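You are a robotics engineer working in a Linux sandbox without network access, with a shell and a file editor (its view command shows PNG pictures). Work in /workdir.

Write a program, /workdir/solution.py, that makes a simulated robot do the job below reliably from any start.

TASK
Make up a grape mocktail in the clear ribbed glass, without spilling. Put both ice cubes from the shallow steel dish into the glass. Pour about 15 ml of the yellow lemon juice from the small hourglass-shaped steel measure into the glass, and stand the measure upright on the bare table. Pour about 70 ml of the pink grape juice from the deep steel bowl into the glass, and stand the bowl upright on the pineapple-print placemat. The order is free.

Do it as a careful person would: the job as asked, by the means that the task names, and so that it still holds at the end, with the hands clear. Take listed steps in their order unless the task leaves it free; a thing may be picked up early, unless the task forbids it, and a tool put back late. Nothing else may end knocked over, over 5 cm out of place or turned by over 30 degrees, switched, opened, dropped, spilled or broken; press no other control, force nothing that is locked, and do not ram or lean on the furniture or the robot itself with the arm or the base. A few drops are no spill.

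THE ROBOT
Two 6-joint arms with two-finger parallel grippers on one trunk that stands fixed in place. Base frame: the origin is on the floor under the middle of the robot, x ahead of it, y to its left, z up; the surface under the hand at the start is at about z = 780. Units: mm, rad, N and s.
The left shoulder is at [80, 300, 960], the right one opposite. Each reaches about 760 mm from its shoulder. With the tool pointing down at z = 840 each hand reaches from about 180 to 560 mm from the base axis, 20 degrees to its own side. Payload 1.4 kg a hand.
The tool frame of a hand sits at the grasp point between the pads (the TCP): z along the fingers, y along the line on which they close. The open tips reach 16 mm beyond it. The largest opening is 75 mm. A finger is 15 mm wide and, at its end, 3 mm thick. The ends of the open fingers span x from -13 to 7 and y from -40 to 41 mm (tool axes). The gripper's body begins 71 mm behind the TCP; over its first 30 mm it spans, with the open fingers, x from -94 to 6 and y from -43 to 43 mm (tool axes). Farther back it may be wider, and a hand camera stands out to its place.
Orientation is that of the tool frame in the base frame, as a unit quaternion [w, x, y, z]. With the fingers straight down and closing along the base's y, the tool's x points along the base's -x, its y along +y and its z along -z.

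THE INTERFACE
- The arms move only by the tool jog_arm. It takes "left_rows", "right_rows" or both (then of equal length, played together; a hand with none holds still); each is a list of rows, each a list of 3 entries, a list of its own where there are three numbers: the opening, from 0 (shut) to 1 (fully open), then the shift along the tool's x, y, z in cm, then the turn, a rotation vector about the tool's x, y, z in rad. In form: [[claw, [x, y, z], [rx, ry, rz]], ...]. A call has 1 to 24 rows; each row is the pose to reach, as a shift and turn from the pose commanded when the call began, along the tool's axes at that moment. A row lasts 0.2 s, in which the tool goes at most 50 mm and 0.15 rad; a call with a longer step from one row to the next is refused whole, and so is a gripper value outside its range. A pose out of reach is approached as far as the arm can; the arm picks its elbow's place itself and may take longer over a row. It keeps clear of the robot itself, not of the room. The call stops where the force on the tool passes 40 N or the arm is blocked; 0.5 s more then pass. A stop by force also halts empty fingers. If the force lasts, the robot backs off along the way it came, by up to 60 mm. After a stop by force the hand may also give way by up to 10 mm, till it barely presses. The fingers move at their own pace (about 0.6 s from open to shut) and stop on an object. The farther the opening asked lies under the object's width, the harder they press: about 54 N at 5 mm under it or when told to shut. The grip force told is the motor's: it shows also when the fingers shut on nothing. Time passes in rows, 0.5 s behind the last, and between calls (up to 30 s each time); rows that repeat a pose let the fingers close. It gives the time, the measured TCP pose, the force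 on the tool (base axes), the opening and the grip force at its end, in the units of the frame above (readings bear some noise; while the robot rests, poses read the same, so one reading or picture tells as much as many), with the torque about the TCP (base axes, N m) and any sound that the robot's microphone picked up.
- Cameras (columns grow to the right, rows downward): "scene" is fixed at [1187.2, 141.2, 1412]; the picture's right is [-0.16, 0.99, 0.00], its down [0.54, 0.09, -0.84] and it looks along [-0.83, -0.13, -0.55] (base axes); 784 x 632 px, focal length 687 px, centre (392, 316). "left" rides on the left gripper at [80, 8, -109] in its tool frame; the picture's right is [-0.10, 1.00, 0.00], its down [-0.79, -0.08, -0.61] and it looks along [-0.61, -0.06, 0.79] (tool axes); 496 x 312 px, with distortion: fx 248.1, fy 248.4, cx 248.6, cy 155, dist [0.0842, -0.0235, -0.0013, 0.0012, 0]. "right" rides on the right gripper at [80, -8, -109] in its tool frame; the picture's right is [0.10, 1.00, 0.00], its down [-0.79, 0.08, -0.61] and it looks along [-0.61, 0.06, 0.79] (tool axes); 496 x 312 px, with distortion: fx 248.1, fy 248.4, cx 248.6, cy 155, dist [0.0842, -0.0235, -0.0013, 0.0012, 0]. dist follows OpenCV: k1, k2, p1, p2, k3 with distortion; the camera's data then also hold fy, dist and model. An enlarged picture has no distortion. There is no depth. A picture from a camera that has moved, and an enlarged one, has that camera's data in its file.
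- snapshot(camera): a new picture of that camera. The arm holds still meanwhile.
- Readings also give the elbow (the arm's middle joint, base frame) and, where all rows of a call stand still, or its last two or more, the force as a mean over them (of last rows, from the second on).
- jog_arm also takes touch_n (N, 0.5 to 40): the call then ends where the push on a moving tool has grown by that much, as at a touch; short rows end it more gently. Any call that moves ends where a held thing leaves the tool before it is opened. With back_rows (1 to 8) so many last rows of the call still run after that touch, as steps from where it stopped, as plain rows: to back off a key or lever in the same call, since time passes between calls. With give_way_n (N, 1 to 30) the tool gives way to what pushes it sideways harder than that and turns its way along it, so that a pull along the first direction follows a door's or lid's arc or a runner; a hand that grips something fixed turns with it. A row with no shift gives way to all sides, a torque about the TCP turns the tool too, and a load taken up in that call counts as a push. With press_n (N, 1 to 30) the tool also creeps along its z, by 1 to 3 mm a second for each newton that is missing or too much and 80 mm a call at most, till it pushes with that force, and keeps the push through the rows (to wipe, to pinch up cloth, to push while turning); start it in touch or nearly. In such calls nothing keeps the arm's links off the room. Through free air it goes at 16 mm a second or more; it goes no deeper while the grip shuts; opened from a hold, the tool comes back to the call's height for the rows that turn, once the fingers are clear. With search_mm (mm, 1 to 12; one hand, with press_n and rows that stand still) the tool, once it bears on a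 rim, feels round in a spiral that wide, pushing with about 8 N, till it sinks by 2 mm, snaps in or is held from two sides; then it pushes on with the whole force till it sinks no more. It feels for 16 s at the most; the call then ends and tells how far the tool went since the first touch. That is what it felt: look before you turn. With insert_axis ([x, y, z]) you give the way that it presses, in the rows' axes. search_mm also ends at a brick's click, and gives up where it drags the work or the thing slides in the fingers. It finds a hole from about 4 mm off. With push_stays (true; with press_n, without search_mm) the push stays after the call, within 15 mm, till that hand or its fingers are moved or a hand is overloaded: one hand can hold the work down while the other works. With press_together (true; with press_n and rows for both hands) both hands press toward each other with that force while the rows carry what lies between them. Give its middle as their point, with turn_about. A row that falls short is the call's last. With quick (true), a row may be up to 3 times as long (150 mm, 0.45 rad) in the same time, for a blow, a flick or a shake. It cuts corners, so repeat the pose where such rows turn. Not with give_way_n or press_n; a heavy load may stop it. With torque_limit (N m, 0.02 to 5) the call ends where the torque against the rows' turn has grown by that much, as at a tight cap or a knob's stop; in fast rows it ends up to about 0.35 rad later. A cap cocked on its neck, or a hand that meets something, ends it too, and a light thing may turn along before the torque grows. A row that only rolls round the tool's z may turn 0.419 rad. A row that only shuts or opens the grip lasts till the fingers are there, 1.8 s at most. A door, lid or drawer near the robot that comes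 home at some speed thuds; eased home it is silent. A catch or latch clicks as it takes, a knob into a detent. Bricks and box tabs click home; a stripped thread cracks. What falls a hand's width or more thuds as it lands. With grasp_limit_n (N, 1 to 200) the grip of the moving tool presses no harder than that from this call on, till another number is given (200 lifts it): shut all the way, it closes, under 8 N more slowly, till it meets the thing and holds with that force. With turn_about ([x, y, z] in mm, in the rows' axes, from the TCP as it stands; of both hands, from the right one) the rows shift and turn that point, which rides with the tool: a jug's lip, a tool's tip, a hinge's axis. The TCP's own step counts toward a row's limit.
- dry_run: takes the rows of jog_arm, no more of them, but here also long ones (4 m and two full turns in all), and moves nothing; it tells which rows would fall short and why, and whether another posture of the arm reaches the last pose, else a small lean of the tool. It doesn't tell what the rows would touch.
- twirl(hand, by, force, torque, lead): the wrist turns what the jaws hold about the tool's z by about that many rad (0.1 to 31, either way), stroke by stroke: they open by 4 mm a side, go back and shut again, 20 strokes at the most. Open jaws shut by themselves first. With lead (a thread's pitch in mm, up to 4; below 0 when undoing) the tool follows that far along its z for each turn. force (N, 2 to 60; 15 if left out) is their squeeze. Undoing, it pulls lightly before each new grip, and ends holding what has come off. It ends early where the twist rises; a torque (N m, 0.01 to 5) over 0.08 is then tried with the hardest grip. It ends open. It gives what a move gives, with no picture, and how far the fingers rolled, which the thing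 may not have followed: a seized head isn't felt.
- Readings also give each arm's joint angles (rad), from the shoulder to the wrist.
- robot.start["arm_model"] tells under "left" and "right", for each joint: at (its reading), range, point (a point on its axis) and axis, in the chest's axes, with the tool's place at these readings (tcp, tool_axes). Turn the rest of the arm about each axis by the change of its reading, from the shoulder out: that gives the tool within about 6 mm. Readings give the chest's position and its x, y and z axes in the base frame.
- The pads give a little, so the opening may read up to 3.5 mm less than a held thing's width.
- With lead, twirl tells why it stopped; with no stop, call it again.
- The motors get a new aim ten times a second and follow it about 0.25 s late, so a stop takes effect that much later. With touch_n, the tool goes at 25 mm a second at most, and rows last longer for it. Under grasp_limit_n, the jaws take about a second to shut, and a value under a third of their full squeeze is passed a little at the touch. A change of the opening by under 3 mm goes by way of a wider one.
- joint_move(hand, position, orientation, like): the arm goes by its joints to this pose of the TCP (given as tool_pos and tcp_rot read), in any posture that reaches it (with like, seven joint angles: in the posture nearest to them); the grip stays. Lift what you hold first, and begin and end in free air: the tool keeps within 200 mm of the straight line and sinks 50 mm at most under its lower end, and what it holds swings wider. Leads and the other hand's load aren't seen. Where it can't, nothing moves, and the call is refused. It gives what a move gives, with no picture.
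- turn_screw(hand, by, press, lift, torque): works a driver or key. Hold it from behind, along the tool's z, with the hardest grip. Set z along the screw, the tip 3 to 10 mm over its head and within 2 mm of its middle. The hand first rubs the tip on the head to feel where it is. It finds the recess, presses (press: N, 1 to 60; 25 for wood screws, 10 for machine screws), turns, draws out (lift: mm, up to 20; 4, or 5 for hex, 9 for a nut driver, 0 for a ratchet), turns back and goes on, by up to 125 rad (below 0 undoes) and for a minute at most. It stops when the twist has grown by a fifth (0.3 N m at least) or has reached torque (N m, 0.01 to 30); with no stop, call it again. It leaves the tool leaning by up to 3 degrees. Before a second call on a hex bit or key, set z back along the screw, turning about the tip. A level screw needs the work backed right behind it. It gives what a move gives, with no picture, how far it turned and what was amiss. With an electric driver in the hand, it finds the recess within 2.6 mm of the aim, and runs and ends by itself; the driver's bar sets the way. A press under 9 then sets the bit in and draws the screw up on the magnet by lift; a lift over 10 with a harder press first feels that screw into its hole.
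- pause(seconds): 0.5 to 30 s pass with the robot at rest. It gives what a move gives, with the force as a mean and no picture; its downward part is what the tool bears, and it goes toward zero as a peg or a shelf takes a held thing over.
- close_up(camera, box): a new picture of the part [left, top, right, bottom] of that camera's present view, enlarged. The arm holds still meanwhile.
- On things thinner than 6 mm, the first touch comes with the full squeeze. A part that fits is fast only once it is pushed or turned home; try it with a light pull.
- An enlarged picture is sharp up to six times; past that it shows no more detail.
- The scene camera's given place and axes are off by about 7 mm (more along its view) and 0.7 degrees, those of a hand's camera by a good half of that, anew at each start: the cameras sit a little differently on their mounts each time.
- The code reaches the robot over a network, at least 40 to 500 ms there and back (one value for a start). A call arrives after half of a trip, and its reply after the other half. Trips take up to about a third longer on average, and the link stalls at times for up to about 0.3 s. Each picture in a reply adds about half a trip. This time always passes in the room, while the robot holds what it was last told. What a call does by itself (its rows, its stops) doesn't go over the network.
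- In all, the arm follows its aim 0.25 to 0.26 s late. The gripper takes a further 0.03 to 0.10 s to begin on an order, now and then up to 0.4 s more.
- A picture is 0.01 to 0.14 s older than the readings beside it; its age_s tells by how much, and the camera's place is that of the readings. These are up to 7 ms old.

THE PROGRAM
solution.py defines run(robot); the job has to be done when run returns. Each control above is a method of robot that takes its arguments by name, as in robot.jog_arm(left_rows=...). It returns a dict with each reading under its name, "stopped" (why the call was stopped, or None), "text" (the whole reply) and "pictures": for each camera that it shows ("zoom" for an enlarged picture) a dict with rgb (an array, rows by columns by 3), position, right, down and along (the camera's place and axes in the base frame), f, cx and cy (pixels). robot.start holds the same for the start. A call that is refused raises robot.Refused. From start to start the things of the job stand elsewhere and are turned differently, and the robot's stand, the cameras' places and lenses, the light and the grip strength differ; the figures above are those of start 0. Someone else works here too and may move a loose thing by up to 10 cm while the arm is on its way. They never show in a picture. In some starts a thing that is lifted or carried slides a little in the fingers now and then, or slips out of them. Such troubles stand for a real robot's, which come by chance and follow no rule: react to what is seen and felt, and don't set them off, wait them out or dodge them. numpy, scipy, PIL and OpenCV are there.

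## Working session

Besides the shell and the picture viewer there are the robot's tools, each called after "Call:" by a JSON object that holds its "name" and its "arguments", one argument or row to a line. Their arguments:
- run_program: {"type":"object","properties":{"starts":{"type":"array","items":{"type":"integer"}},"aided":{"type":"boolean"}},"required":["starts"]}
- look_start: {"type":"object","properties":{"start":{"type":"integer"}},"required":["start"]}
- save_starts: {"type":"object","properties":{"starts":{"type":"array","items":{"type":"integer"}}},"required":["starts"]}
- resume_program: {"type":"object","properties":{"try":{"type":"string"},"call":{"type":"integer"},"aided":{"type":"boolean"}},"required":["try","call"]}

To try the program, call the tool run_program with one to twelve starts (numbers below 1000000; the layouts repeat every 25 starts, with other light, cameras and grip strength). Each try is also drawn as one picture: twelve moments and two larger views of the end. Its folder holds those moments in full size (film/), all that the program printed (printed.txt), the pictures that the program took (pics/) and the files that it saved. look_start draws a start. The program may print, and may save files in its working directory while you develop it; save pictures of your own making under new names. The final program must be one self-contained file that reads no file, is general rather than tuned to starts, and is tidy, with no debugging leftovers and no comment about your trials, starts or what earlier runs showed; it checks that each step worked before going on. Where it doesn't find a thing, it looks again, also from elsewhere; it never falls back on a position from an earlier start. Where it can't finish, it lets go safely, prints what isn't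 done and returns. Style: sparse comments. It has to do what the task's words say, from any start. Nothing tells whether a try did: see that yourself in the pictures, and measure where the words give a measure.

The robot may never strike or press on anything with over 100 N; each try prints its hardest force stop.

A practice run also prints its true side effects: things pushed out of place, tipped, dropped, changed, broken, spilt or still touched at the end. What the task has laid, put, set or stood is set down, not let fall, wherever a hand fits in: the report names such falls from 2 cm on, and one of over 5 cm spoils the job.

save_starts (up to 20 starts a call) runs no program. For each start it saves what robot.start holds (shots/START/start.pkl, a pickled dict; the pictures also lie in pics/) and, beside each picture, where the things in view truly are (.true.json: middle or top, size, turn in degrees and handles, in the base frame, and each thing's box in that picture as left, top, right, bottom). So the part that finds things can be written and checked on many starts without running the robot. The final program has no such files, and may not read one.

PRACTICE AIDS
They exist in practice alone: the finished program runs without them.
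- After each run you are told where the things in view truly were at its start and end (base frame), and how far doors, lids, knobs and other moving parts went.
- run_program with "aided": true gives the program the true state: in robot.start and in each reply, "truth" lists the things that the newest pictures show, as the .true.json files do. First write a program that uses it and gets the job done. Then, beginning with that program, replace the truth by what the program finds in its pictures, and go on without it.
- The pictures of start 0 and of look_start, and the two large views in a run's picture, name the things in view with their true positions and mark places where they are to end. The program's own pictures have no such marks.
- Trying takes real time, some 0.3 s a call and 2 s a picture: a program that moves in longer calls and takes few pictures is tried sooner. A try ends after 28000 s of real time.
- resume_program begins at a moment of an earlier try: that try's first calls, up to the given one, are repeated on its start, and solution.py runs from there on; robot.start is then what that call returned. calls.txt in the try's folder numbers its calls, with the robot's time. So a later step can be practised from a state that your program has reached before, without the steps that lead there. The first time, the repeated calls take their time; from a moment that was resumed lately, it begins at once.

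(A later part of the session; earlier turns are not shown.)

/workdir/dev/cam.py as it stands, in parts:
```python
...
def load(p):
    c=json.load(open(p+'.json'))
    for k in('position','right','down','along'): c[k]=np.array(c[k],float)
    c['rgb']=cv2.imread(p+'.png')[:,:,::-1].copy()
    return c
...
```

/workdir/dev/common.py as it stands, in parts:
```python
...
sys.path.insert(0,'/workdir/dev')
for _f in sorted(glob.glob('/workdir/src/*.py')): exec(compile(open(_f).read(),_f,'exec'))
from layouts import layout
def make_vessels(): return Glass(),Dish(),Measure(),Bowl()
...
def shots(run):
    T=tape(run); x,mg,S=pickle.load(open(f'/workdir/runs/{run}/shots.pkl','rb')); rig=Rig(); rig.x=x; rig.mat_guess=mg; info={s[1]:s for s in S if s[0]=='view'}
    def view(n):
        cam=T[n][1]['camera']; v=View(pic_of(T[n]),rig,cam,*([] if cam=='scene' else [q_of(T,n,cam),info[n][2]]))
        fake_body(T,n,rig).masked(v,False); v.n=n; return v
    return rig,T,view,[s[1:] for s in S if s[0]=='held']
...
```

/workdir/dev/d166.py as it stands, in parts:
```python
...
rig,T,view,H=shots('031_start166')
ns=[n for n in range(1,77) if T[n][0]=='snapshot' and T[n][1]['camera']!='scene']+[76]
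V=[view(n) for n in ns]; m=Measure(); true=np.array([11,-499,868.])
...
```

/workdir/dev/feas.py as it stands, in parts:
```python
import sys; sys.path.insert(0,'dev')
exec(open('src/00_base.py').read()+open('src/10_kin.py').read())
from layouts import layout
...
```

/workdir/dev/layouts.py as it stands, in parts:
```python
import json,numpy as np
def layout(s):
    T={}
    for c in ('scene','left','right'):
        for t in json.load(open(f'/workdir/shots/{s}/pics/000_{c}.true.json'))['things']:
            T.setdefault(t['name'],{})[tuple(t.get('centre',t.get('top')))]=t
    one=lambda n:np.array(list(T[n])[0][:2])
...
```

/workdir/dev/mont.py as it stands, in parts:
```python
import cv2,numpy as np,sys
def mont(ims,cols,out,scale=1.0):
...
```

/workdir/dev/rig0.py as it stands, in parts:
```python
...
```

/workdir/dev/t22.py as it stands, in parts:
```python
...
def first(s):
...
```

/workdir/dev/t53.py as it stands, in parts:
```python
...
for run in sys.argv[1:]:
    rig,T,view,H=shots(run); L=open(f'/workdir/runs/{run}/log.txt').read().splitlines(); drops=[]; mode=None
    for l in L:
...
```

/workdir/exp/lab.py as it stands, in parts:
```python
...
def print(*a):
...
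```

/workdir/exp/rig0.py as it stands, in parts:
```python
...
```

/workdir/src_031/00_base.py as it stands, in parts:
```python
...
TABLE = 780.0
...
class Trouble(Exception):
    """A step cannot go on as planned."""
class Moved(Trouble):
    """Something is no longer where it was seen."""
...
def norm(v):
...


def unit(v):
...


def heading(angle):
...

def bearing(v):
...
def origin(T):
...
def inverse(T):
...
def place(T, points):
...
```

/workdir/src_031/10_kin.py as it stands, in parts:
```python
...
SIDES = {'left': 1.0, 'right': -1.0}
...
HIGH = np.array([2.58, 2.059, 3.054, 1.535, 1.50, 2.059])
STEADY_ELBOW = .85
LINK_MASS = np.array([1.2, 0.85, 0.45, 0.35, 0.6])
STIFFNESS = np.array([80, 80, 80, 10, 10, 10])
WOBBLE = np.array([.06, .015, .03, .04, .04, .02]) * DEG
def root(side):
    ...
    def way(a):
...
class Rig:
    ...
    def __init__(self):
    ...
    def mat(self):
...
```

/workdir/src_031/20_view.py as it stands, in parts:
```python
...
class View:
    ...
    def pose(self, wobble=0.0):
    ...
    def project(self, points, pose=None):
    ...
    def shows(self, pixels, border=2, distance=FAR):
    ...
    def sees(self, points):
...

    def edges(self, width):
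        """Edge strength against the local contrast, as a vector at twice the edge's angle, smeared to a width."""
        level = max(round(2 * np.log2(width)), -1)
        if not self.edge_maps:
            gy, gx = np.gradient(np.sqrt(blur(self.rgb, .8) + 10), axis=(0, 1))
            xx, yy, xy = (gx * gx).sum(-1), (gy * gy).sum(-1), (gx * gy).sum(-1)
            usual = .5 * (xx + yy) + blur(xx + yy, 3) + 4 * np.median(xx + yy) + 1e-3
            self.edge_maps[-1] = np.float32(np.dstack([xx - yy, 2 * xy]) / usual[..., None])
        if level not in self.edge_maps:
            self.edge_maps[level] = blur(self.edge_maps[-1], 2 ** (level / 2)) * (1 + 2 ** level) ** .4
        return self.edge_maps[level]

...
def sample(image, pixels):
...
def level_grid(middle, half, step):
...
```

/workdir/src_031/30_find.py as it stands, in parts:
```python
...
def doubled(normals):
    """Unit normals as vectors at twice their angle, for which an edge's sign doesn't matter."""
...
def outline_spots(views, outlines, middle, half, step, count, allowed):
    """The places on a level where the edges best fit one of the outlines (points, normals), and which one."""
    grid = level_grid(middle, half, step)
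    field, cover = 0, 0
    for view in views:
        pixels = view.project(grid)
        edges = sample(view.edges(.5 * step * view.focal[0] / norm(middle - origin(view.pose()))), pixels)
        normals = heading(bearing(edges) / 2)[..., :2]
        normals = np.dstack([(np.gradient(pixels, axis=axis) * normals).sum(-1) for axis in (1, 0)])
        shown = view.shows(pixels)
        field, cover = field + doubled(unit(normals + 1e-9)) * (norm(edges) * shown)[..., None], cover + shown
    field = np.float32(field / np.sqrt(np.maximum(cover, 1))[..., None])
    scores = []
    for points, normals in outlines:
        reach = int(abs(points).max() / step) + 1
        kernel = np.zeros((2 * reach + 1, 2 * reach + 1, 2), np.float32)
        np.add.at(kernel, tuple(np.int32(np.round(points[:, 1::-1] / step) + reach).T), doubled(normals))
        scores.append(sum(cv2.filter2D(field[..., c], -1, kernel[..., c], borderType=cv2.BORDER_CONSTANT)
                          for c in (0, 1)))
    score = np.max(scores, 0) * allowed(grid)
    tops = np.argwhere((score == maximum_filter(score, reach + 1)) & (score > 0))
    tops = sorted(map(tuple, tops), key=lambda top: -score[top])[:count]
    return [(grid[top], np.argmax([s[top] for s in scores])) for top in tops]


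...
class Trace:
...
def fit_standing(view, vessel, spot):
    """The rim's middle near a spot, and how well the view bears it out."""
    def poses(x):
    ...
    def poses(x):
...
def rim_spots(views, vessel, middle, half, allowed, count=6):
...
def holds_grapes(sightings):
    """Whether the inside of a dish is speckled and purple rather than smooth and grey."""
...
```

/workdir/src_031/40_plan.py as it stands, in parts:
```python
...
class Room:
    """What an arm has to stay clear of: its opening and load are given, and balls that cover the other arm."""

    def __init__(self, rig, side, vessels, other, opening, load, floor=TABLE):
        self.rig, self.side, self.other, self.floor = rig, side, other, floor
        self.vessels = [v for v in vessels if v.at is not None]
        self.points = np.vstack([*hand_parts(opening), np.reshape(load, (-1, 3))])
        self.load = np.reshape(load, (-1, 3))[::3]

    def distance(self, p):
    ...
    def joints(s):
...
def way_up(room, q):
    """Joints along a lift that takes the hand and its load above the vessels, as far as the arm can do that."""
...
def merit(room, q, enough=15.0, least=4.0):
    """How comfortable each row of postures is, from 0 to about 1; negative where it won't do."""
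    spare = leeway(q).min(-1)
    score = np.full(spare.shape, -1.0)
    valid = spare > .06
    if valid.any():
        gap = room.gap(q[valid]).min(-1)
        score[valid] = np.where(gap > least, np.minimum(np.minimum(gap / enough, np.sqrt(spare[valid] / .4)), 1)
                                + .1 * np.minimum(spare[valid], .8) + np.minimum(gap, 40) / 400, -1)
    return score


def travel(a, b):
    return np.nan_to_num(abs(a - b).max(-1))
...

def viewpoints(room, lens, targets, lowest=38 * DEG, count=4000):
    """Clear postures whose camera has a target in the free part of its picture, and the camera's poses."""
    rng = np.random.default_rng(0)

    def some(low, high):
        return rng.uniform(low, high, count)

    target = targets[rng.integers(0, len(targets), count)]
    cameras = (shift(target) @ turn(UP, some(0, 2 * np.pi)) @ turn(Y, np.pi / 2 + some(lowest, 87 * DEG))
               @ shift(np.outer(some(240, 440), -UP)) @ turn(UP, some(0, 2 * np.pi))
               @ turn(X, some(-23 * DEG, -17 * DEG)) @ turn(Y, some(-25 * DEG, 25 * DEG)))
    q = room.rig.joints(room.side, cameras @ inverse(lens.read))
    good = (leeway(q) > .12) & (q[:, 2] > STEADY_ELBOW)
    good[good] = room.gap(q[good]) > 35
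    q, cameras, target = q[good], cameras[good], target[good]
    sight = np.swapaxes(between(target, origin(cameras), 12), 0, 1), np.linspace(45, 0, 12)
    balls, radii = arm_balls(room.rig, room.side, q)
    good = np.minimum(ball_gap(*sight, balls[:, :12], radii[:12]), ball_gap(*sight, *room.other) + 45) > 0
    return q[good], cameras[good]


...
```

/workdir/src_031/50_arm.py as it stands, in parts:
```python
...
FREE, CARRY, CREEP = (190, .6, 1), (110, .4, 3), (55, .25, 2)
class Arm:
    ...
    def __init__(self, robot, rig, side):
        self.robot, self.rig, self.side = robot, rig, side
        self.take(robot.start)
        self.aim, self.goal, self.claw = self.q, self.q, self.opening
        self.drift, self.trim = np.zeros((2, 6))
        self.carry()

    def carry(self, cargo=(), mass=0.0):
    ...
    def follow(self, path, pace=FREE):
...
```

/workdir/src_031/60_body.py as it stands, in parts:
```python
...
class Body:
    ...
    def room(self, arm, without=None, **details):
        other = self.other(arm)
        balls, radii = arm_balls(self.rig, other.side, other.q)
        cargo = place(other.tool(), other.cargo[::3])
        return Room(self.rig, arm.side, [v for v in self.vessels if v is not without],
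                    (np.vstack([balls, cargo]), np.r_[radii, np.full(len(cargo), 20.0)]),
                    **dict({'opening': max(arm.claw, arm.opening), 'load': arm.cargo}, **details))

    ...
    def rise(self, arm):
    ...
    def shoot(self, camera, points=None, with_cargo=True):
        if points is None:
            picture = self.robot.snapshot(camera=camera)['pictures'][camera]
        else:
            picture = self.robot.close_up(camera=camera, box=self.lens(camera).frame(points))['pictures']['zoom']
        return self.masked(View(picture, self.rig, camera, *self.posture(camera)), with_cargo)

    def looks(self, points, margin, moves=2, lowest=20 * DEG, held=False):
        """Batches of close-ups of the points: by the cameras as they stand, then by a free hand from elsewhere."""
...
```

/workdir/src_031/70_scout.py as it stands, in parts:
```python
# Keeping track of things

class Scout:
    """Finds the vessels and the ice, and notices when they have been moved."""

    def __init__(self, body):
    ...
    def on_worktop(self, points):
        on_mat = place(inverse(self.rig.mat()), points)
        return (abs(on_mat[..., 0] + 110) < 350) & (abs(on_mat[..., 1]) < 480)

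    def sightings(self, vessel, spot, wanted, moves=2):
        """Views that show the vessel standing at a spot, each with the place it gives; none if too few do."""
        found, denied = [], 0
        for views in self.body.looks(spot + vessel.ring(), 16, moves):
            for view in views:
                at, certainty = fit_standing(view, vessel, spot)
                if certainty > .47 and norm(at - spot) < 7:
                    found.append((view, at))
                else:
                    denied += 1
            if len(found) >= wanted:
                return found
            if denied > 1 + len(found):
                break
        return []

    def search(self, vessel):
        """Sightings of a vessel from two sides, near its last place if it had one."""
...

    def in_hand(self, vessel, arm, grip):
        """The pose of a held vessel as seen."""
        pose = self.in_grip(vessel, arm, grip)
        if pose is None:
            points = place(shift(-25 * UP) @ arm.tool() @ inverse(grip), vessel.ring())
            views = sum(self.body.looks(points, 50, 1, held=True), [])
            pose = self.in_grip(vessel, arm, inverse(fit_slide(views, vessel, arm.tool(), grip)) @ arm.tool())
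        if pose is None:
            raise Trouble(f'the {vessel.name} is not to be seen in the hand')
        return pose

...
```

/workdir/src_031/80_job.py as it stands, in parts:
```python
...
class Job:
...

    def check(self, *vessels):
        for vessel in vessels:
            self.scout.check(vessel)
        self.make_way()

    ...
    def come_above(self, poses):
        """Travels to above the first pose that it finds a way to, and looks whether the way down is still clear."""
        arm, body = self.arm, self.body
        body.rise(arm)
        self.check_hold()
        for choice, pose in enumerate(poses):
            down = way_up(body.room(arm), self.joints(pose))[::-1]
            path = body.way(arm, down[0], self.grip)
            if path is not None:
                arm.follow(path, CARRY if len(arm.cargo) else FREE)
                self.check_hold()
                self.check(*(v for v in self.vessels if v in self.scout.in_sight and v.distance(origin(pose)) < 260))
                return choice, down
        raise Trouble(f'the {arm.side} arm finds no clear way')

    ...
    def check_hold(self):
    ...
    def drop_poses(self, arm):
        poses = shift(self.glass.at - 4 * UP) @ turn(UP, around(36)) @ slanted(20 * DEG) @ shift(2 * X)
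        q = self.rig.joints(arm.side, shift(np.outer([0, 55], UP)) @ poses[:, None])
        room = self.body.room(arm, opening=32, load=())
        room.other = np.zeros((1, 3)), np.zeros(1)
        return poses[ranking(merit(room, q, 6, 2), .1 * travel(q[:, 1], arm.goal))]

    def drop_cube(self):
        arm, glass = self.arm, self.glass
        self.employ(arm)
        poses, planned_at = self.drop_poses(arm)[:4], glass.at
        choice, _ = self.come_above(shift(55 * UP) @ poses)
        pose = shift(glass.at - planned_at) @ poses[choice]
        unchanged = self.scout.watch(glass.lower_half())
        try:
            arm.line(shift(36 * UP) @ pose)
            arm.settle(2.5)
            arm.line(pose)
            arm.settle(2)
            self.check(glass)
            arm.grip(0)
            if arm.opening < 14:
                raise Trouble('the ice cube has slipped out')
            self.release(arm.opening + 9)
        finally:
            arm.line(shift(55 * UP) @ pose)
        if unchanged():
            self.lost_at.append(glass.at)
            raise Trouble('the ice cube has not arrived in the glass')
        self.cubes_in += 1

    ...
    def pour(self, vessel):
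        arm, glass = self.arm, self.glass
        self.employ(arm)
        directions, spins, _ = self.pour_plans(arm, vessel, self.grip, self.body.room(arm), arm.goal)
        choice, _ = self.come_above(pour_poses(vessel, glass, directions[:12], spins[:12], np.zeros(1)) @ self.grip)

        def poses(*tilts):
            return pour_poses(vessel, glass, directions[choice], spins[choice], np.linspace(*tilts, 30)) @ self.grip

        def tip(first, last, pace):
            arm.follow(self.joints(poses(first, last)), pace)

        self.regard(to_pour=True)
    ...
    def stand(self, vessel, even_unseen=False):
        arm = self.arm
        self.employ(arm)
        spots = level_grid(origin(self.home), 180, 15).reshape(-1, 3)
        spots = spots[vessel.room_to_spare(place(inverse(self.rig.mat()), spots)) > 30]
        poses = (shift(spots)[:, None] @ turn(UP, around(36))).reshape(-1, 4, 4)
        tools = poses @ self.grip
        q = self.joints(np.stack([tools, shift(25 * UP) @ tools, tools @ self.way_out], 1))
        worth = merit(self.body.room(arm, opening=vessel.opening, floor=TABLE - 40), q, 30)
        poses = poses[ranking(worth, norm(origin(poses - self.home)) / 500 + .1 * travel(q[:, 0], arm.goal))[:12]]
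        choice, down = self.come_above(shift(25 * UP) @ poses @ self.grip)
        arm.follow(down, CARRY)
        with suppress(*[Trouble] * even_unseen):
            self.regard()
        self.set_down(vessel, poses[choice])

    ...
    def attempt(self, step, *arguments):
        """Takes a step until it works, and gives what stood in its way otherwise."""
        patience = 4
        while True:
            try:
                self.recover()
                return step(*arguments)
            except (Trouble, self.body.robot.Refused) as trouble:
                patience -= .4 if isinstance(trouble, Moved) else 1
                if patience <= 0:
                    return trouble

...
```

```bash
cd /workdir/dev && export OMP_NUM_THREADS=1; ls -d ../runs/*/shots.pkl | sed 's/.*runs.//; s/_start.*//' | uniq -c | tr '\n' ' '; cat > rank.py <<'E'
from common import *
import re
variants=[(0,.5),(.15,.5),(.2,.5),(.25,.5),(.3,.5),(0,.7),(.2,.7),(.25,.7),(.2,.85)]
def one(run):
    rig,T,view,H=shots(run); L=open(f'/workdir/runs/{run}/log.txt').read()
    nc=int(re.search(r'(\d+) +\d+ calibrated',L).group(1))
    ns=[n for n in range(1,nc) if T[n][0]=='snapshot' and T[n][1]['camera']!='scene']
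    if T[nc+1][0]=='close_up' and T[nc+1][1]['camera']=='scene': ns.append(nc+1)
    V=[view(n) for n in ns]; sc=Scout.__new__(Scout); sc.rig=rig; out={}
    for v in make_vessels():
        m=re.search(r'locate %s \[(.*?)\]'%v.name,L)
        if m: true=np.array(m.group(1).split(),float)
        else: true=np.array([11,-499,868.])
        mid=np.r_[place(rig.mat(),[-110,0,0])[:2],v.top]; step=1.5
        grid=level_grid(mid,580,step); F={t:0 for t,_ in variants}; C=dict(F)
        for w in V:
            pixels = w.project(grid)
            edges = sample(w.edges(.5 * step * w.focal[0] / norm(mid - origin(w.pose()))), pixels)
            normals = heading(bearing(edges) / 2)[..., :2]
            normals = np.dstack([(np.gradient(pixels, axis=axis) * normals).sum(-1) for axis in (1, 0)])
            shown = w.shows(pixels); f=np.float32(doubled(unit(normals + 1e-9)) * norm(edges)[..., None])
            ray=origin(w.pose())-grid; det=w.focal[0]*ray[...,2]/norm(ray)**2
            for t in F: s=shown&(det>t); F[t]=F[t]+f*s[...,None]; C[t]=C[t]+s
        ring=v.ring(240); reach=int(abs(ring).max()/step)+1
        kernel = np.zeros((2 * reach + 1, 2 * reach + 1, 2), np.float32)
        np.add.at(kernel, tuple(np.int32(np.round(ring[:, 1::-1] / step) + reach).T), doubled(heading(bearing(ring))))
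        ok=sc.on_worktop(grid); near=norm(grid-true)<7; r=[]
        for t,p in variants:
            field=np.float32(F[t]/(np.maximum(C[t],1)**p)[...,None])
            score=sum(cv2.filter2D(field[..., c], -1, kernel[..., c], borderType=cv2.BORDER_CONSTANT) for c in (0, 1))*ok
            tops=(score==maximum_filter(score,reach+1))&(score>0)&~near
            s=score[near].max(); r.append(((score[tops]>s).sum(), s/score[tops].max(), C[t][near].max()))
        out[v.name]=r
    return out
k=int(sys.argv[1]); runs=sorted(p.split('/')[-2] for p in glob.glob('/workdir/runs/03[01]*/shots.pkl')+glob.glob('/workdir/runs/02[4-8]*/shots.pkl'))[k::2]
res={}
for r in runs[::-1][:18]:
    try: res[r]=one(r)
    except Exception as e: print(r,e)
    pickle.dump(res,open(f'rank{k}.pkl','wb'))
E
timeout 560 python rank.py 0 & timeout 560 python rank.py 1; wait
```

```text
      3 017       8 018      10 019      12 020       1 021       1 022       1 023      12 024      12 027      12 028       6 030      12 031 030_start66 'NoneType' object has no attribute 'group'
```

```bash
cd /workdir/dev && cat > rank2.py <<'E'
import pickle,numpy as np
np.set_printoptions(precision=2,suppress=True,linewidth=200)
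res={**pickle.load(open('rank0.pkl','rb')),**pickle.load(open('rank1.pkl','rb'))}
print(len(res),[(0,.5),(.15,.5),(.2,.5),(.25,.5),(.3,.5),(0,.7),(.2,.7),(.25,.7),(.2,.85)])
for name in ('glass','ice dish','measure','bowl'):
    A=np.array([r[name] for r in res.values()])
    print(name,'top1',(A[...,0]==0).sum(0),'top2',(A[...,0]<2).sum(0),'p20 ratio',np.percentile(A[...,1],20,axis=0))
    for run,a in zip(res,A):
        if a[:,0].max()>1: print('   ',run,a[:,0].astype(int),a[:,2].astype(int))
E
python rank2.py
```

```text
35 [(0, 0.5), (0.15, 0.5), (0.2, 0.5), (0.25, 0.5), (0.3, 0.5), (0, 0.7), (0.2, 0.7), (0.25, 0.7), (0.2, 0.85)]
glass top1 [32 32 33 32 32 33 31 33 30] top2 [34 34 34 34 34 34 33 34 33] p20 ratio [1.22 1.31 1.26 1.46 1.48 1.28 1.2  1.24 1.07]
    031_start66 [1 0 0 1 1 1 2 0 2] [2 2 2 2 1 2 2 2 2]
    028_start61 [11 10  9 11  8 17 35 33 66] [7 7 7 7 6 7 7 7 7]
ice dish top1 [28 34 35 35 34 26 33 35 28] top2 [34 35 35 35 35 35 35 35 35] p20 ratio [1.02 1.18 1.23 1.28 1.3  0.99 1.12 1.13 1.  ]
    031_start166 [3 0 0 0 0 1 0 0 0] [1 1 1 1 1 1 1 1 1]
measure top1 [31 33 33 32 32 33 34 34 34] top2 [32 33 33 33 34 34 34 34 34] p20 ratio [1.49 1.67 1.58 1.58 1.52 1.62 1.52 1.48 1.53]
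    031_start216 [15  0  0  1  1  7  0  0  0] [2 1 1 1 1 2 1 1 1]
    031_start166 [13  2  2  2  1  0  0  0  0] [1 1 1 1 1 1 1 1 1]
    031_start91 [4 6 9 8 6 1 6 6 6] [0 0 0 0 0 0 0 0 0]
bowl top1 [35 35 35 35 35 35 35 35 35] top2 [35 35 35 35 35 35 35 35 35] p20 ratio [3.31 2.91 2.5  2.24 2.02 2.67 1.89 1.7  1.4 ]
```

```bash
cd /workdir/dev && python - <<'E'
def sub(path,a,b):
    path='/workdir/src/'+path
    s=open(path).read(); assert s.count(a)==1,(path,a,s.count(a)); open(path,'w').write(s.replace(a,b))
sub('20_view.py','''    def edges(self, width):
''','''    def resolves(self, points):
        """Whether level ground at the points is near enough, and seen steeply enough, to show outlines."""
        rays = origin(self.pose()) - points
        return self.focal[0] * rays[..., 2] > .23 * norm(rays) ** 2

    def edges(self, width):
''')
sub('30_find.py','shown = view.shows(pixels)\n        field, cover','shown = view.shows(pixels) & view.resolves(grid)\n        field, cover')
sub('30_find.py','field / np.sqrt(np.maximum(cover, 1))[..., None]','field / np.maximum(cover, 1)[..., None] ** .65')
s=open('/workdir/src/70_scout.py').read()
a=s.index('    def sightings('); b=s.index('    def in_hand(')
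s=s[:a]+'''    def sightings(self, vessel, spot, wanted):
        """Views that show the vessel at a spot, with the places they give. Empty if too few do; None if it's hidden."""
        found, denied = [], 0
        for views in self.body.looks(spot + vessel.ring(), 16):
            for view in views:
                at, certainty = fit_standing(view, vessel, spot)
                if certainty > .47 and norm(at - spot) < 7:
                    found.append((view, at))
                else:
                    denied += 1
            if len(found) >= wanted:
                return found
            if denied > 1 + len(found):
                break
        return [] if denied else None

    def surveys(self, vessel):
        """Views and the square to search in them: around the last place, then all over, the least seen parts first."""
        def patch(spot):
            return np.argsort(norm(area - spot))[:110]

        middle, margin, views = place(self.rig.mat(), WORKTOP_MIDDLE), vessel.radius + 10, []
        area = level_grid(np.r_[middle[:2], vessel.top], norm(WORKTOP_HALF), 25).reshape(-1, 3)
        area = area[self.on_worktop(area)]
        if vessel.at is not None:
            for more in filter(None, self.body.looks(area[patch(vessel.at)], margin, 3)):
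                views += more
                yield views, vessel.at, 200
        more = self.body.overview * (vessel.at is None) + [self.body.shoot('scene')]
        yield more, middle, norm(WORKTOP_HALF)
        doubt = np.exp(-np.min([norm(area - root(side)) for side in SIDES], 0) / 400)
        for _ in range(7):
            doubt *= .6 ** sum(view.sees(area) & view.resolves(area) for view in more)
            part = max(map(patch, area), key=lambda part: doubt[part].sum())
            doubt[part] *= .5
            more = sum(self.body.looks(area[part], margin, 1), [])
            if more:
                yield more, area[part].mean(0), 250

    def search(self, vessel):
        """Sightings of a vessel from two sides."""
        tried = []
        for views, middle, half in self.surveys(vessel):
            spots = rim_spots(views, vessel, middle, half, self.on_worktop, len(tried) + 2)
            for spot in [s for s in spots if all(norm(s - earlier) > 5 for earlier in tried)][:2]:
                tried.append(spot)
                found = self.sightings(vessel, spot, 2)
                if found and not (isinstance(vessel, Dish) and holds_grapes(found)):
                    return found
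        raise Trouble(f'the {vessel.name} is not to be seen standing anywhere')

    def locate(self, vessel, unless_hidden=False):
        found = vessel.at is not None and self.sightings(vessel, vessel.at, 1)
        if found is None and unless_hidden:
            return
        self.in_sight.discard(vessel)
        found = found or self.search(vessel)
        # The working hand's own camera shares its errors, and a steep view doesn't depend on heights.
        own = self.body.at_work and self.body.at_work.side
        weights = [unit(origin(view.pose()) - at)[2] ** 4 * (4 if view.camera == own else 1) for view, at in found]
        vessel.at = np.average([at for _, at in found], 0, weights)
        self.in_sight.add(vessel)

    def check(self, vessel, **options):
        before = vessel.at
        self.locate(vessel, **options)
        if norm(vessel.at - before) >= 7:
            raise Moved(f'the {vessel.name} has been moved')

'''+s[b:]
s=s.replace('''# Keeping track of things
''','''# Keeping track of things

WORKTOP_MIDDLE, WORKTOP_HALF = np.array([-110, 0, 0]), np.array([350, 480])

''').replace('''        on_mat = place(inverse(self.rig.mat()), points)
        return (abs(on_mat[..., 0] + 110) < 350) & (abs(on_mat[..., 1]) < 480)
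''','''        return (abs(place(inverse(self.rig.mat()), points) - WORKTOP_MIDDLE)[..., :2] < WORKTOP_HALF).all(-1)
''')
open('/workdir/src/70_scout.py','w').write(s)
sub('80_job.py','''    def check(self, *vessels):
        for vessel in vessels:
            self.scout.check(vessel)
''','''    def check(self, *vessels, **options):
        for vessel in vessels:
            self.scout.check(vessel, **options)
''')
sub('80_job.py','''        arm, body = self.arm, self.body
        body.rise(arm)
        self.check_hold()
        for choice, pose in enumerate(poses):
            down = way_up(body.room(arm), self.joints(pose))[::-1]
            path = body.way(arm, down[0], self.grip)
            if path is not None:
                arm.follow(path, CARRY if len(arm.cargo) else FREE)
                self.check_hold()
                self.check(*(v for v in self.vessels if v in self.scout.in_sight and v.distance(origin(pose)) < 260))
                return choice, down
''','''        arm, body, q = self.arm, self.body, self.joints(np.array(poses))
        body.rise(arm)
        self.check_hold()
        for choice in varied(q, 24):
            down = way_up(body.room(arm), q[choice])[::-1]
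            path = body.way(arm, down[0], self.grip)
            if path is not None:
                arm.follow(path, CARRY if len(arm.cargo) else FREE)
                self.check_hold()
                near = [v for v in self.vessels if v in self.scout.in_sight and v.distance(origin(poses[choice])) < 260]
                self.check(*near, unless_hidden=True)
                return choice, down
''')
sub('80_job.py','self.drop_poses(arm)[:4], glass.at','self.drop_poses(arm), glass.at')
sub('80_job.py','directions[:12], spins[:12]','directions, spins')
sub('80_job.py','arm.goal))[:12]]','arm.goal))]')
sub('40_plan.py','''def viewpoints(''','''def varied(q, count):
    """Indices of the first postures that differ clearly from one another."""
    chosen = []
    for i, posture in enumerate(q):
        if len(chosen) < count and (travel(q[chosen], posture) > .25).all():
            chosen.append(i)
    return chosen


def viewpoints(''')
E
grep -n "sightings(\|rim_spots(" ../src/*.py; sed -n 1,40p ../src/00_base.py; dev/lg.sh 031_start166 300 345 2>/dev/null || ./lg.sh 031_start166 300 345
```

```text
../src/30_find.py:136:def rim_spots(views, vessel, middle, half, allowed, count=6):
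../src/70_scout.py:15:    def sightings(self, vessel, spot, wanted):
../src/70_scout.py:58:            spots = rim_spots(views, vessel, middle, half, self.on_worktop, len(tried) + 2)
../src/70_scout.py:61:                found = self.sightings(vessel, spot, 2)
../src/70_scout.py:67:        found = vessel.at is not None and self.sightings(vessel, vessel.at, 1)
"""Grape mocktail: two ice cubes, then lemon juice, then grape juice go into the ribbed glass.

Lengths are in mm, angles in rad, volumes in ml. A pose is a 4x4 matrix in the table's frame,
which is the base frame as corrected by sighting the placemat with all three cameras.
"""
from contextlib import suppress
from functools import partial

import cv2
import numpy as np
from scipy.ndimage import maximum_filter
from scipy.optimize import least_squares
from scipy.spatial.transform import Rotation

DEG = np.pi / 180
X, Y, UP = np.eye(3)
TABLE = 780.0
MAT_TOP = TABLE + 1
AHEAD = np.array([600.0, 0.0, MAT_TOP])
MAT_HALF = np.array([180.0, 260.0])
CUBE, CUBE_HEIGHT, DISH_FLOOR = 24.0, 21.0, TABLE + 2


class Trouble(Exception):
    """A step cannot go on as planned."""


class Moved(Trouble):
    """Something is no longer where it was seen."""


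# Geometry

def norm(v):
    return np.linalg.norm(v, axis=-1)


def unit(v):
    return v / norm(v)[..., None]

 301 474 == take bowl
 302 476 plan right grip [ 55.8 0. -20.3] axis [-4.6 -4.2 -7.8]
 306 479 above 0 16 right [-0. 0.4 1.6 0.5 0.1 -0.8]
 317 491 grip 0 -> 6.0 miss [-1.1 0.5 -1.3]
 318 493 == pour bowl
 321 502 elsewhere left False
 321 502 search glass
 323 502 elsewhere left False
 324 502 elsewhere left False
 324 502 elsewhere left False
 327 508 elsewhere left True
 329 508 elsewhere left False
 329 508 elsewhere left False
 329 508 !! search Trouble the glass is not to be seen standing anywhere ['search']
 330 510 grip 0 -> 5.7 miss [ 0.4 -5. 1.2]
 330 510 == add_juice bowl
 330 510 == pour bowl
 333 520 elsewhere left True
 335 524 above 0 16 right [1.2 0.2 1.8 1.4 0.6 0.9]
 336 524 fit_held [('right', 336)] 1.9 False
 337 529 elsewhere left True
 338 529 fit_held [('right', 336), ('left', 338)] 1.8 True
 338 529 HELD [ 238.7 -143.1 949.5] tilt 2.1 true [([239, -142, 950], 2)] change [-4.8 -7.2 -2.3] [-1.7 -0.7 3.4] opening 5.7 dz 2
 342 539 fit_held [('right', 342)] 32.5 False
 343 545 elsewhere left True
 344 545 fit_held [('right', 342), ('left', 344)] 32.5 True
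 344 545 HELD [ 230.7 -145. 926.1] tilt 32.7 true [([231, -147, 928], 32)] change [ 0.8 -2.3 -4.1] [-2.7 -1.1 0.9] opening 5.5 dz 5
 345 550 elsewhere left True
```

```bash
cd /workdir/dev && python - <<'E'
def sub(path,a,b):
    path='/workdir/src/'+path
    s=open(path).read(); assert s.count(a)==1,(path,a,s.count(a)); open(path,'w').write(s.replace(a,b))
sub('40_plan.py','''    def __init__(self, rig, side, vessels, other, opening, load, floor=TABLE):
        self.rig, self.side, self.other, self.floor = rig, side, other, floor
''','''    def __init__(self, arm, vessels, other, opening, load, floor=TABLE):
        self.rig, self.side, self.snags, self.other, self.floor = arm.rig, arm.side, arm.snags, other, floor
''')
sub('40_plan.py','''np.minimum(gap, 40) / 400, -1)
    return score
''','''np.minimum(gap, 40) / 400, -1)
    for snag in room.snags:
        score[(score > 0) & (travel(q[..., APPROACH], snag[APPROACH]).min(-1) < .35)] *= .75
    return score
''')
sub('40_plan.py','''"""How comfortable each row of postures is, from 0 to about 1; negative where it won't do."""''','''"""How comfortable each row of postures is, up to about 1; less where a step failed, negative if it won't do."""''')
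sub('10_kin.py','STEADY_ELBOW = .85\n','STEADY_ELBOW = .85\nAPPROACH = [0, 4, 5]\n')
sub('50_arm.py','''        self.drift, self.trim = np.zeros((2, 6))
''','''        self.drift, self.trim = np.zeros((2, 6))
        self.snags = []
''')
sub('60_body.py','''Room(self.rig, arm.side, [v for''','''Room(arm, [v for''')
sub('80_job.py','''                patience -= .4 if isinstance(trouble, Moved) else 1
''','''                if isinstance(trouble, Moved):
                    patience -= .4
                else:
                    patience -= 1
                    self.arm.snags.append(self.arm.q)
''')
E
grep -n "Room(" ../src/*.py ../exp/*.py; cd ..; ./build.sh exp/log.py; python dev/lint.py | tail -5; python dev/amounts.py 031 2>&1 | tail -14; cat dev/ends.py | head -20
```

```text
../src/60_body.py:27:        return Room(arm, [v for v in self.vessels if v is not without],
../exp/e3.py:7:        m=merit(Room(rig,side,others,None,30),rig.joints(side,P)); k=m.argmax(); print('GRIP',slant,depth,m[k],A[k]/DEG)
../exp/e3.py:10:        a.follow(route(Room(rig,side,s.V),a.goal,rig.joints(side,V0@shift(60*way)@G)))
../exp/e3.py:19:    room=Room(rig,side,others,None,5,place(inverse(G),v.skin()))
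../exp/e4.py:6:        m=merit(Room(rig,side,s.V,None,38,floor=770),rig.joints(side,P),6,0)-bad; j=m.argmax(); print('cube',m[j]); G=Gs[j]; a.claw=38
../exp/e4.py:7:        a.follow(route(Room(rig,side,s.V,s.arms['right'].q),a.goal,rig.joints(side,P[j,2]))); s.snap(side,'above')
../exp/e4.py:11:        Q=rig.joints(side,D); m=merit(Room(rig,side,s.V,s.arms['right'].q,32),Q,6,2)-.1*np.nan_to_num(abs(Q[:,1]-a.goal).max(1)); j=m.argmax(); print('drop',m[j],Room(rig,side,s.V,None,32).gap(Q[j]))
../exp/e4.py:12:        a.follow(route(Room(rig,side,s.V,s.arms['right'].q,24,[[0,0,25]]),a.goal,Q[j,1]),CARRY); s.snap(side,'over glass')
../exp/e4.py:14:    a.follow(route(Room(rig,side,s.V,s.arms['right'].q),a.goal,np.array([0,.3,1.5,1.2,0,0])))
../exp/e5.py:6:        m=merit(Room(rig,side,s.V,None,38,floor=770),rig.joints(side,P),6,0)-bad; j=m.argmax(); print('cube',m[j]); G=Gs[j]; a.claw=38
../exp/e5.py:7:        a.follow(route(Room(rig,side,s.V,s.arms['right'].q),a.goal,rig.joints(side,P[j,2]))); s.snap(side,'above')
../exp/e5.py:11:        Q=rig.joints(side,D); m=merit(Room(rig,side,s.V,s.arms['right'].q,32),Q,6,2)-.1*np.nan_to_num(abs(Q[:,1]-a.goal).max(1)); j=m.argmax(); print('drop',m[j],Room(rig,side,s.V,None,32).gap(Q[j]))
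../exp/e5.py:12:        a.follow(route(Room(rig,side,s.V,s.arms['right'].q,24,[[0,0,25]]),a.goal,Q[j,1]),CARRY); s.snap(side,'over glass')
../exp/e5.py:14:    a.follow(route(Room(rig,side,s.V,s.arms['right'].q),a.goal,np.array([0,.3,1.5,1.2,0,0])))
../exp/e6.py:6:        m=merit(Room(rig,side,s.V,None,38,floor=770),rig.joints(side,P),6,0)-bad; j=m.argmax(); print('cube',m[j]); G=Gs[j]; a.claw=38
../exp/e6.py:7:        a.follow(route(Room(rig,side,s.V,s.arms['right'].q),a.goal,rig.joints(side,P[j,2]))); s.snap(side,'above')
../exp/e6.py:11:        Q=rig.joints(side,D); m=merit(Room(rig,side,s.V,s.arms['right'].q,32),Q,6,2)-.1*np.nan_to_num(abs(Q[:,1]-a.goal).max(1)); j=m.argmax(); print('drop',m[j],Room(rig,side,s.V,None,32).gap(Q[j]))
../exp/e6.py:12:        a.follow(route(Room(rig,side,s.V,s.arms['right'].q,24,[[0,0,25]]),a.goal,Q[j,1]),CARRY); s.snap(side,'over glass')
../exp/e6.py:14:    a.follow(route(Room(rig,side,s.V,s.arms['right'].q),a.goal,np.array([0,.3,1.5,1.2,0,0])))
../exp/lab.py:26:        m=merit(Room(s.rig,side,others,None,op),s.rig.joints(side,P)); k=m.argmax(); q0=s.rig.joints(side,P[k,0])
../exp/lab.py:29:        m2=merit(Room(s.rig,side,others,None,shut,place(inverse(G),v.skin())),Q,7)-.15*np.nan_to_num(abs(Q[:,0]-q0).max(1))
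../exp/lab.py:36:        a.follow(route(Room(rig,side,s.V),a.goal,rig.joints(side,V0@shift(lift*way)@G))); a.settle()
../exp/lab.py:41:        room=Room(rig,side,others,None,shut,place(inverse(G),v.skin()))
../exp/lab.py:59:        a.follow(route(Room(rig,side,s.V),a.goal,rig.joints(side,V0@shift(lift*way)@G)))
../exp/lab.py:63:        s.room=Room(rig,side,others,None,shut,place(inverse(G),v.skin()))
undefined set()
unused set()
unknown attrs set()
long [] 1858
Traceback (most recent call last):
  File "/workdir/dev/amounts.py", line 7, in <module>
    rig,T,view,H=shots(run); S=stands(run); line=run
                 ~~~~~^^^^^
  File "/workdir/dev/common.py", line 90, in shots
    T=tape(run); x,mg,S=pickle.load(open(f'/workdir/runs/{run}/shots.pkl','rb')); rig=Rig(); rig.x=x; rig.mat_guess=mg; info={s[1]:s for s in S if s[0]=='view'}
  File "/workdir/dev/common.py", line 28, in tape
    with open(f'/workdir/runs/{run}/tape.pkl','rb') as f:
         ~~~~^^^^^^^^^^^^^^^^^^^^^^^^^^^^^^^^^^^^^^
FileNotFoundError: [Errno 2] No such file or directory: '/workdir/runs/031/tape.pkl'
from common import *
ims=[]
for run in sys.argv[1:]:
    f=sorted(glob.glob(f'/workdir/runs/{run}/pics/*.png'))[-1]; im=cv2.imread(f); cv2.putText(im,run,(5,35),0,1.2,(0,255,255),2); ims.append(im)
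sheet(ims,4,'/workdir/view/a.png',392,316)
```

```bash
cd /workdir && python - <<'E'
def sub(path,a,b):
    path='/workdir/src/'+path
    s=open(path).read(); assert s.count(a)==1,(path,a,s.count(a)); open(path,'w').write(s.replace(a,b))
sub('80_job.py','''        patience = 4
        while True:
''','''        patience = 4
        for arm in self.body.arms.values():
            arm.snags.clear()
        while True:
''')
E
./build.sh exp/log.py; export OMP_NUM_THREADS=1; cd dev; (python amounts.py $(ls ../runs | grep ^031) > amounts031.txt 2>&1 &)
```

```text
(no output)
```

Call:
{"name": "run_program", "arguments": {
  "starts": [81,69,166,216,141,131,144,138,130,147,143,148],
  "aided": true
}}

```text
start 81: the program crashed; ended at 152 s after 72 calls; force stops 0; side effects: none; picture: runs/032_start81/film.png
truly, at the start (base frame, mm): ice cube middle [339.0, 397.0, 792.0], turned -104.0 degrees; ribbed glass middle [315.0, 188.0, 838.0], turned -45.0 degrees; ice cube middle [408.0, 345.0, 792.0], turned -3.0 degrees; spirit measure middle [239.0, -37.0, 824.0], turned 71.0 degrees; dark wooden table top [670.0, 200.0, 780.0], turned -90.0 degrees; steel bowl middle [684.0, 158.0, 812.0], turned 129.0 degrees; pineapple print placemat middle [648.0, 200.0, 781.0], its own corners [[468.0, 460.0, 781.0], [468.0, -60.0, 781.0], [828.0, -60.0, 781.0], [828.0, 460.0, 781.0]], 100% lying open; ice dish middle [370.0, 370.0, 798.0], turned -90.0 degrees; lemon half middle [525.0, -345.0, 813.0], turned -90.0 degrees; lemon half middle [560.0, -415.0, 811.0], turned 10.0 degrees; lemon half middle [615.0, -350.0, 814.0], turned -40.0 degrees; wooden board middle [580.0, -430.0, 788.0], turned -90.0 degrees; mint sprig middle [514.0, -506.0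, 799.0], turned -105.0 degrees; black grape middle [524.0, 540.0, 791.0], turned -83.0 degrees; black grape middle [556.0, 536.0, 791.0], turned 39.0 degrees; black grape middle [515.0, 564.0, 790.0], turned -174.0 degrees
truly, at the end (base frame, mm): ice cube middle [339.0, 397.0, 792.0], turned -104.0 degrees; ribbed glass middle [315.0, 188.0, 838.0], turned -45.0 degrees; ice cube middle [408.0, 345.0, 792.0], turned -3.0 degrees; spirit measure middle [239.0, -37.0, 824.0], turned 71.0 degrees; dark wooden table top [670.0, 200.0, 780.0], turned -90.0 degrees; steel bowl middle [684.0, 158.0, 812.0], turned 129.0 degrees; pineapple print placemat middle [648.0, 200.0, 781.0], its own corners [[468.0, 460.0, 781.0], [468.0, -60.0, 781.0], [828.0, -60.0, 781.0], [828.0, 460.0, 781.0]], 100% lying open; ice dish middle [370.0, 370.0, 798.0], turned -90.0 degrees; mint sprig middle [514.0, -506.0, 799.0], turned -105.0 degrees; black grape middle [524.0, 540.0, 791.0], turned -83.0 degrees; black grape middle [515.0, 564.0, 790.0], turned -174.0 degrees; black grape middle [556.0, 536.0, 791.0], turned 39.0 degrees; black grape middle [510.0, 591.0, 791.0], turned 67.0 degrees; lemon half middle [525.0, -345.0, 813.0], turned -90.0 degrees; lemon half middle [560.0, -415.0, 811.0], turned 10.0 degrees; black grape middle [557.0, 569.0, 791.0], turned 119.0 degrees
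Traceback (most recent call last):
  File "solution.py", line 1954, in run
    _run(Tape(robot,*RESUME))
    ~~~~^^^^^^^^^^^^^^^^^^^^^
  File "solution.py", line 1908, in run
    _run0(robot)
    ~~~~~^^^^^^^
  File "solution.py", line 1856, in run
    troubles = {task: job.attempt(*steps[task]) for task in [*steps, *steps]}
                      ~~~~~~~~~~~^^^^^^^^^^^^^^
  File "solution.py", line 1819, in attempt
    return step(*arguments)
  File "solution.py", line 1875, in g
    try: out=f(*a,**k)
             ~^^^^^^^^
  File "solution.py", line 1577, in add_ice
    self.take_cube(cubes or self.scout.stray_cubes(self.lost_at[::-1] + [self.dish.at, self.glass.at]))
    ~~~~~~~~~~~~~~^^^^^^^^^^^^^^^^^^^^^^^^^^^^^^^^^^^^^^^^^^^^^^^^^^^^^^^^^^^^^^^^^^^^^^^^^^^^^^^^^^^^^
  File "solution.py", line 1875, in g
    try: out=f(*a,**k)
             ~^^^^^^^^
  File "solution.py", line 1595, in take_cube
    arm.follow(self.come_above([lifts[2] @ cube @ grip])[1], CARRY)
               ~~~~~~~~~~~~~~~^^^^^^^^^^^^^^^^^^^^^^^^^^
  File "solution.py", line 1875, in g
    try: out=f(*a,**k)
             ~^^^^^^^^
  File "solution.py", line 1536, in come_above
    self.check(*near, unless_hidden=True)
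    ~~~~~~~~~~^^^^^^^^^^^^^^^^^^^^^^^^^^^
  File "solution.py", line 1516, in check
    self.scout.check(vessel, **options)
    ~~~~~~~~~~~~~~~~^^^^^^^^^^^^^^^^^^^
  File "solution.py", line 1406, in check
    self.locate(vessel, **options)
    ~~~~~~~~~~~^^^^^^^^^^^^^^^^^^^
  File "solution.py", line 1881, in g
    if after: after(out,*a,**k)
              ~~~~~^^^^^^^^^^^^
TypeError: <lambda>() got an unexpected keyword argument 'unless_hidden'

start 69: the program crashed; ended at 155 s after 74 calls; force stops 0; side effects: none; picture: runs/032_start69/film.png
truly, at the start (base frame, mm): ice cube middle [389.0, 47.0, 792.0], turned -104.0 degrees; ribbed glass middle [355.0, -119.0, 838.0], turned 154.0 degrees; ice cube middle [458.0, -5.0, 792.0], turned -3.0 degrees; spirit measure middle [424.0, -267.0, 824.0], turned -65.0 degrees; dark wooden table top [720.0, -150.0, 780.0], turned -90.0 degrees; steel bowl middle [745.0, -102.0, 812.0], turned 16.0 degrees; pineapple print placemat middle [698.0, -150.0, 781.0], its own corners [[518.0, 110.0, 781.0], [518.0, -410.0, 781.0], [878.0, -410.0, 781.0], [878.0, 110.0, 781.0]], 100% lying open; black grape middle [560.0, 241.0, 791.0], turned 67.0 degrees; kitchen scale tare button middle [544.0, 415.0, 799.0], slid to -0.0 (shut 0.0, open 2.0); black grape middle [578.0, 257.0, 790.0], turned 144.0 degrees; black grape middle [565.0, 214.0, 790.0], turned -174.0 degrees; sugar spoon middle [608.0, 338.0, 784.0], turned 2.0 degrees; black grape middle [600.0, 272.0, 790.0], turned 12.0 degrees; black grape middle [574.0, 190.0, 791.0], turned -83.0 degrees; black grape middle [605.0, 245.0, 790.0], turned -19.0 degrees; grape dish middle [610.0, 225.0, 798.0], turned -90.0 degrees
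truly, at the end (base frame, mm): ice cube middle [389.0, 47.0, 792.0], turned -104.0 degrees; ribbed glass middle [355.0, -119.0, 838.0], turned 154.0 degrees; ice cube middle [458.0, -5.0, 792.0], turned -3.0 degrees; spirit measure middle [424.0, -267.0, 824.0], turned -65.0 degrees; dark wooden table top [720.0, -150.0, 780.0], turned -90.0 degrees; steel bowl middle [745.0, -102.0, 812.0], turned 16.0 degrees; pineapple print placemat middle [698.0, -150.0, 781.0], its own corners [[518.0, 110.0, 781.0], [518.0, -410.0, 781.0], [878.0, -410.0, 781.0], [878.0, 110.0, 781.0]], 100% lying open; ice dish middle [420.0, 20.0, 798.0], turned -90.0 degrees; black grape middle [574.0, 190.0, 791.0], turned -83.0 degrees; black grape middle [606.0, 186.0, 791.0], turned 39.0 degrees; black grape middle [565.0, 214.0, 790.0], turned -174.0 degrees; black grape middle [644.0, 181.0, 791.0], turned -145.0 degrees; black grape middle [560.0, 241.0, 791.0], turned 67.0 degrees; black grape middle [607.0, 219.0, 791.0], turned 119.0 degrees; grape dish middle [610.0, 225.0, 798.0], turned -90.0 degrees; black grape middle [636.0, 203.0, 790.0], turned -62.0 degrees
truly, parts that move: kitchen scale tare button slides from 0 (shut) to 2 (open) mm: -0 at the start, -0 to -0 on the way, -0 at the end; blender speed dial turns from 0 (shut) to 120 (open) degrees: 0 at the start, 0 to 0 on the way, 0 at the end
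Traceback (most recent call last):
  File "solution.py", line 1954, in run
    _run(Tape(robot,*RESUME))
    ~~~~^^^^^^^^^^^^^^^^^^^^^
  File "solution.py", line 1908, in run
    _run0(robot)
    ~~~~~^^^^^^^
  File "solution.py", line 1856, in run
    troubles = {task: job.attempt(*steps[task]) for task in [*steps, *steps]}
                      ~~~~~~~~~~~^^^^^^^^^^^^^^
  File "solution.py", line 1819, in attempt
    return step(*arguments)
  File "solution.py", line 1875, in g
    try: out=f(*a,**k)
             ~^^^^^^^^
  File "solution.py", line 1577, in add_ice
    self.take_cube(cubes or self.scout.stray_cubes(self.lost_at[::-1] + [self.dish.at, self.glass.at]))
    ~~~~~~~~~~~~~~^^^^^^^^^^^^^^^^^^^^^^^^^^^^^^^^^^^^^^^^^^^^^^^^^^^^^^^^^^^^^^^^^^^^^^^^^^^^^^^^^^^^^
  File "solution.py", line 1875, in g
    try: out=f(*a,**k)
             ~^^^^^^^^
  File "solution.py", line 1595, in take_cube
    arm.follow(self.come_above([lifts[2] @ cube @ grip])[1], CARRY)
               ~~~~~~~~~~~~~~~^^^^^^^^^^^^^^^^^^^^^^^^^^
  File "solution.py", line 1875, in g
    try: out=f(*a,**k)
             ~^^^^^^^^
  File "solution.py", line 1536, in come_above
    self.check(*near, unless_hidden=True)
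    ~~~~~~~~~~^^^^^^^^^^^^^^^^^^^^^^^^^^^
  File "solution.py", line 1516, in check
    self.scout.check(vessel, **options)
    ~~~~~~~~~~~~~~~~^^^^^^^^^^^^^^^^^^^
  File "solution.py", line 1406, in check
    self.locate(vessel, **options)
    ~~~~~~~~~~~^^^^^^^^^^^^^^^^^^^
  File "solution.py", line 1881, in g
    if after: after(out,*a,**k)
              ~~~~~^^^^^^^^^^^^
TypeError: <lambda>() got an unexpected keyword argument 'unless_hidden'

start 166: the program crashed; ended at 150 s after 86 calls; force stops 0; side effects: none; picture: runs/032_start166/film.png
truly, at the start (base frame, mm): ice cube middle [379.0, -101.0, 792.0], turned -149.0 degrees; ribbed glass middle [206.0, -234.0, 838.0], turned -89.0 degrees; ice cube middle [391.0, -186.0, 792.0], turned -48.0 degrees; spirit measure middle [16.0, -500.0, 824.0], turned 58.0 degrees; dark wooden table top [474.0, -474.0, 780.0], turned -135.0 degrees; steel bowl middle [595.0, -421.0, 812.0], turned 52.0 degrees; pineapple print placemat middle [458.0, -458.0, 781.0], its own corners [[515.0, -147.0, 781.0], [147.0, -515.0, 781.0], [402.0, -769.0, 781.0], [769.0, -402.0, 781.0]], 100% lying open; ice dish middle [382.0, -141.0, 798.0], turned -135.0 degrees; black grape middle [611.0, -130.0, 791.0], turned -128.0 degrees; black grape middle [622.0, -106.0, 790.0], turned 141.0 degrees; black grape middle [655.0, -133.0, 791.0], turned 74.0 degrees; grape dish middle [661.0, -131.0, 798.0], turned -135.0 degrees; left table drawer middle [507.0, -68.0, 679.0], slid to 0.0 (shut 0.0, open 320.0); black grape middle [637.0, -85.0, 791.0], turned 22.0 degrees; black grape middle [672.0, -113.0, 790.0], turned -64.0 degrees; black grape middle [661.0, -86.0, 790.0], turned 99.0 degrees
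truly, at the end (base frame, mm): ice cube middle [379.0, -101.0, 792.0], turned -149.0 degrees; ribbed glass middle [206.0, -234.0, 838.0], turned -89.0 degrees; ice cube middle [391.0, -186.0, 792.0], turned -48.0 degrees; spirit measure middle [16.0, -500.0, 824.0], turned 58.0 degrees; dark wooden table top [474.0, -474.0, 780.0], turned -135.0 degrees; steel bowl middle [595.0, -421.0, 812.0], turned 52.0 degrees; pineapple print placemat middle [458.0, -458.0, 781.0], its own corners [[515.0, -147.0, 781.0], [147.0, -515.0, 781.0], [402.0, -769.0, 781.0], [769.0, -402.0, 781.0]], 100% lying open; ice dish middle [382.0, -141.0, 798.0], turned -135.0 degrees; black grape middle [611.0, -130.0, 791.0], turned -128.0 degrees; black grape middle [622.0, -106.0, 790.0], turned 141.0 degrees; black grape middle [631.0, -156.0, 791.0], turned -6.0 degrees; black grape middle [637.0, -85.0, 791.0], turned 22.0 degrees; black grape middle [655.0, -133.0, 791.0], turned 74.0 degrees; black grape middle [661.0, -86.0, 790.0], turned 99.0 degrees; grape dish middle [661.0, -131.0, 798.0], turned -135.0 degrees; black grape middle [654.0, -185.0, 791.0], turned 170.0 degrees
truly, parts that move: left table drawer slides from 0 (shut) to 320 (open) mm: 0 at the start, 0 to 0 on the way, 0 at the end; right table drawer slides from 0 (shut) to 320 (open) mm: 0 at the start, 0 to 0 on the way, 0 at the end; blender paddle turns from 0 (shut) to 180 (open) degrees: -0 at the start, -0 to -0 on the way, -0 at the end; kitchen scale tare button slides from 0 (shut) to 2 (open) mm: -0 at the start, -0 to -0 on the way, -0 at the end
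Traceback (most recent call last):
  File "solution.py", line 1954, in run
    _run(Tape(robot,*RESUME))
    ~~~~^^^^^^^^^^^^^^^^^^^^^
  File "solution.py", line 1908, in run
    _run0(robot)
    ~~~~~^^^^^^^
  File "solution.py", line 1856, in run
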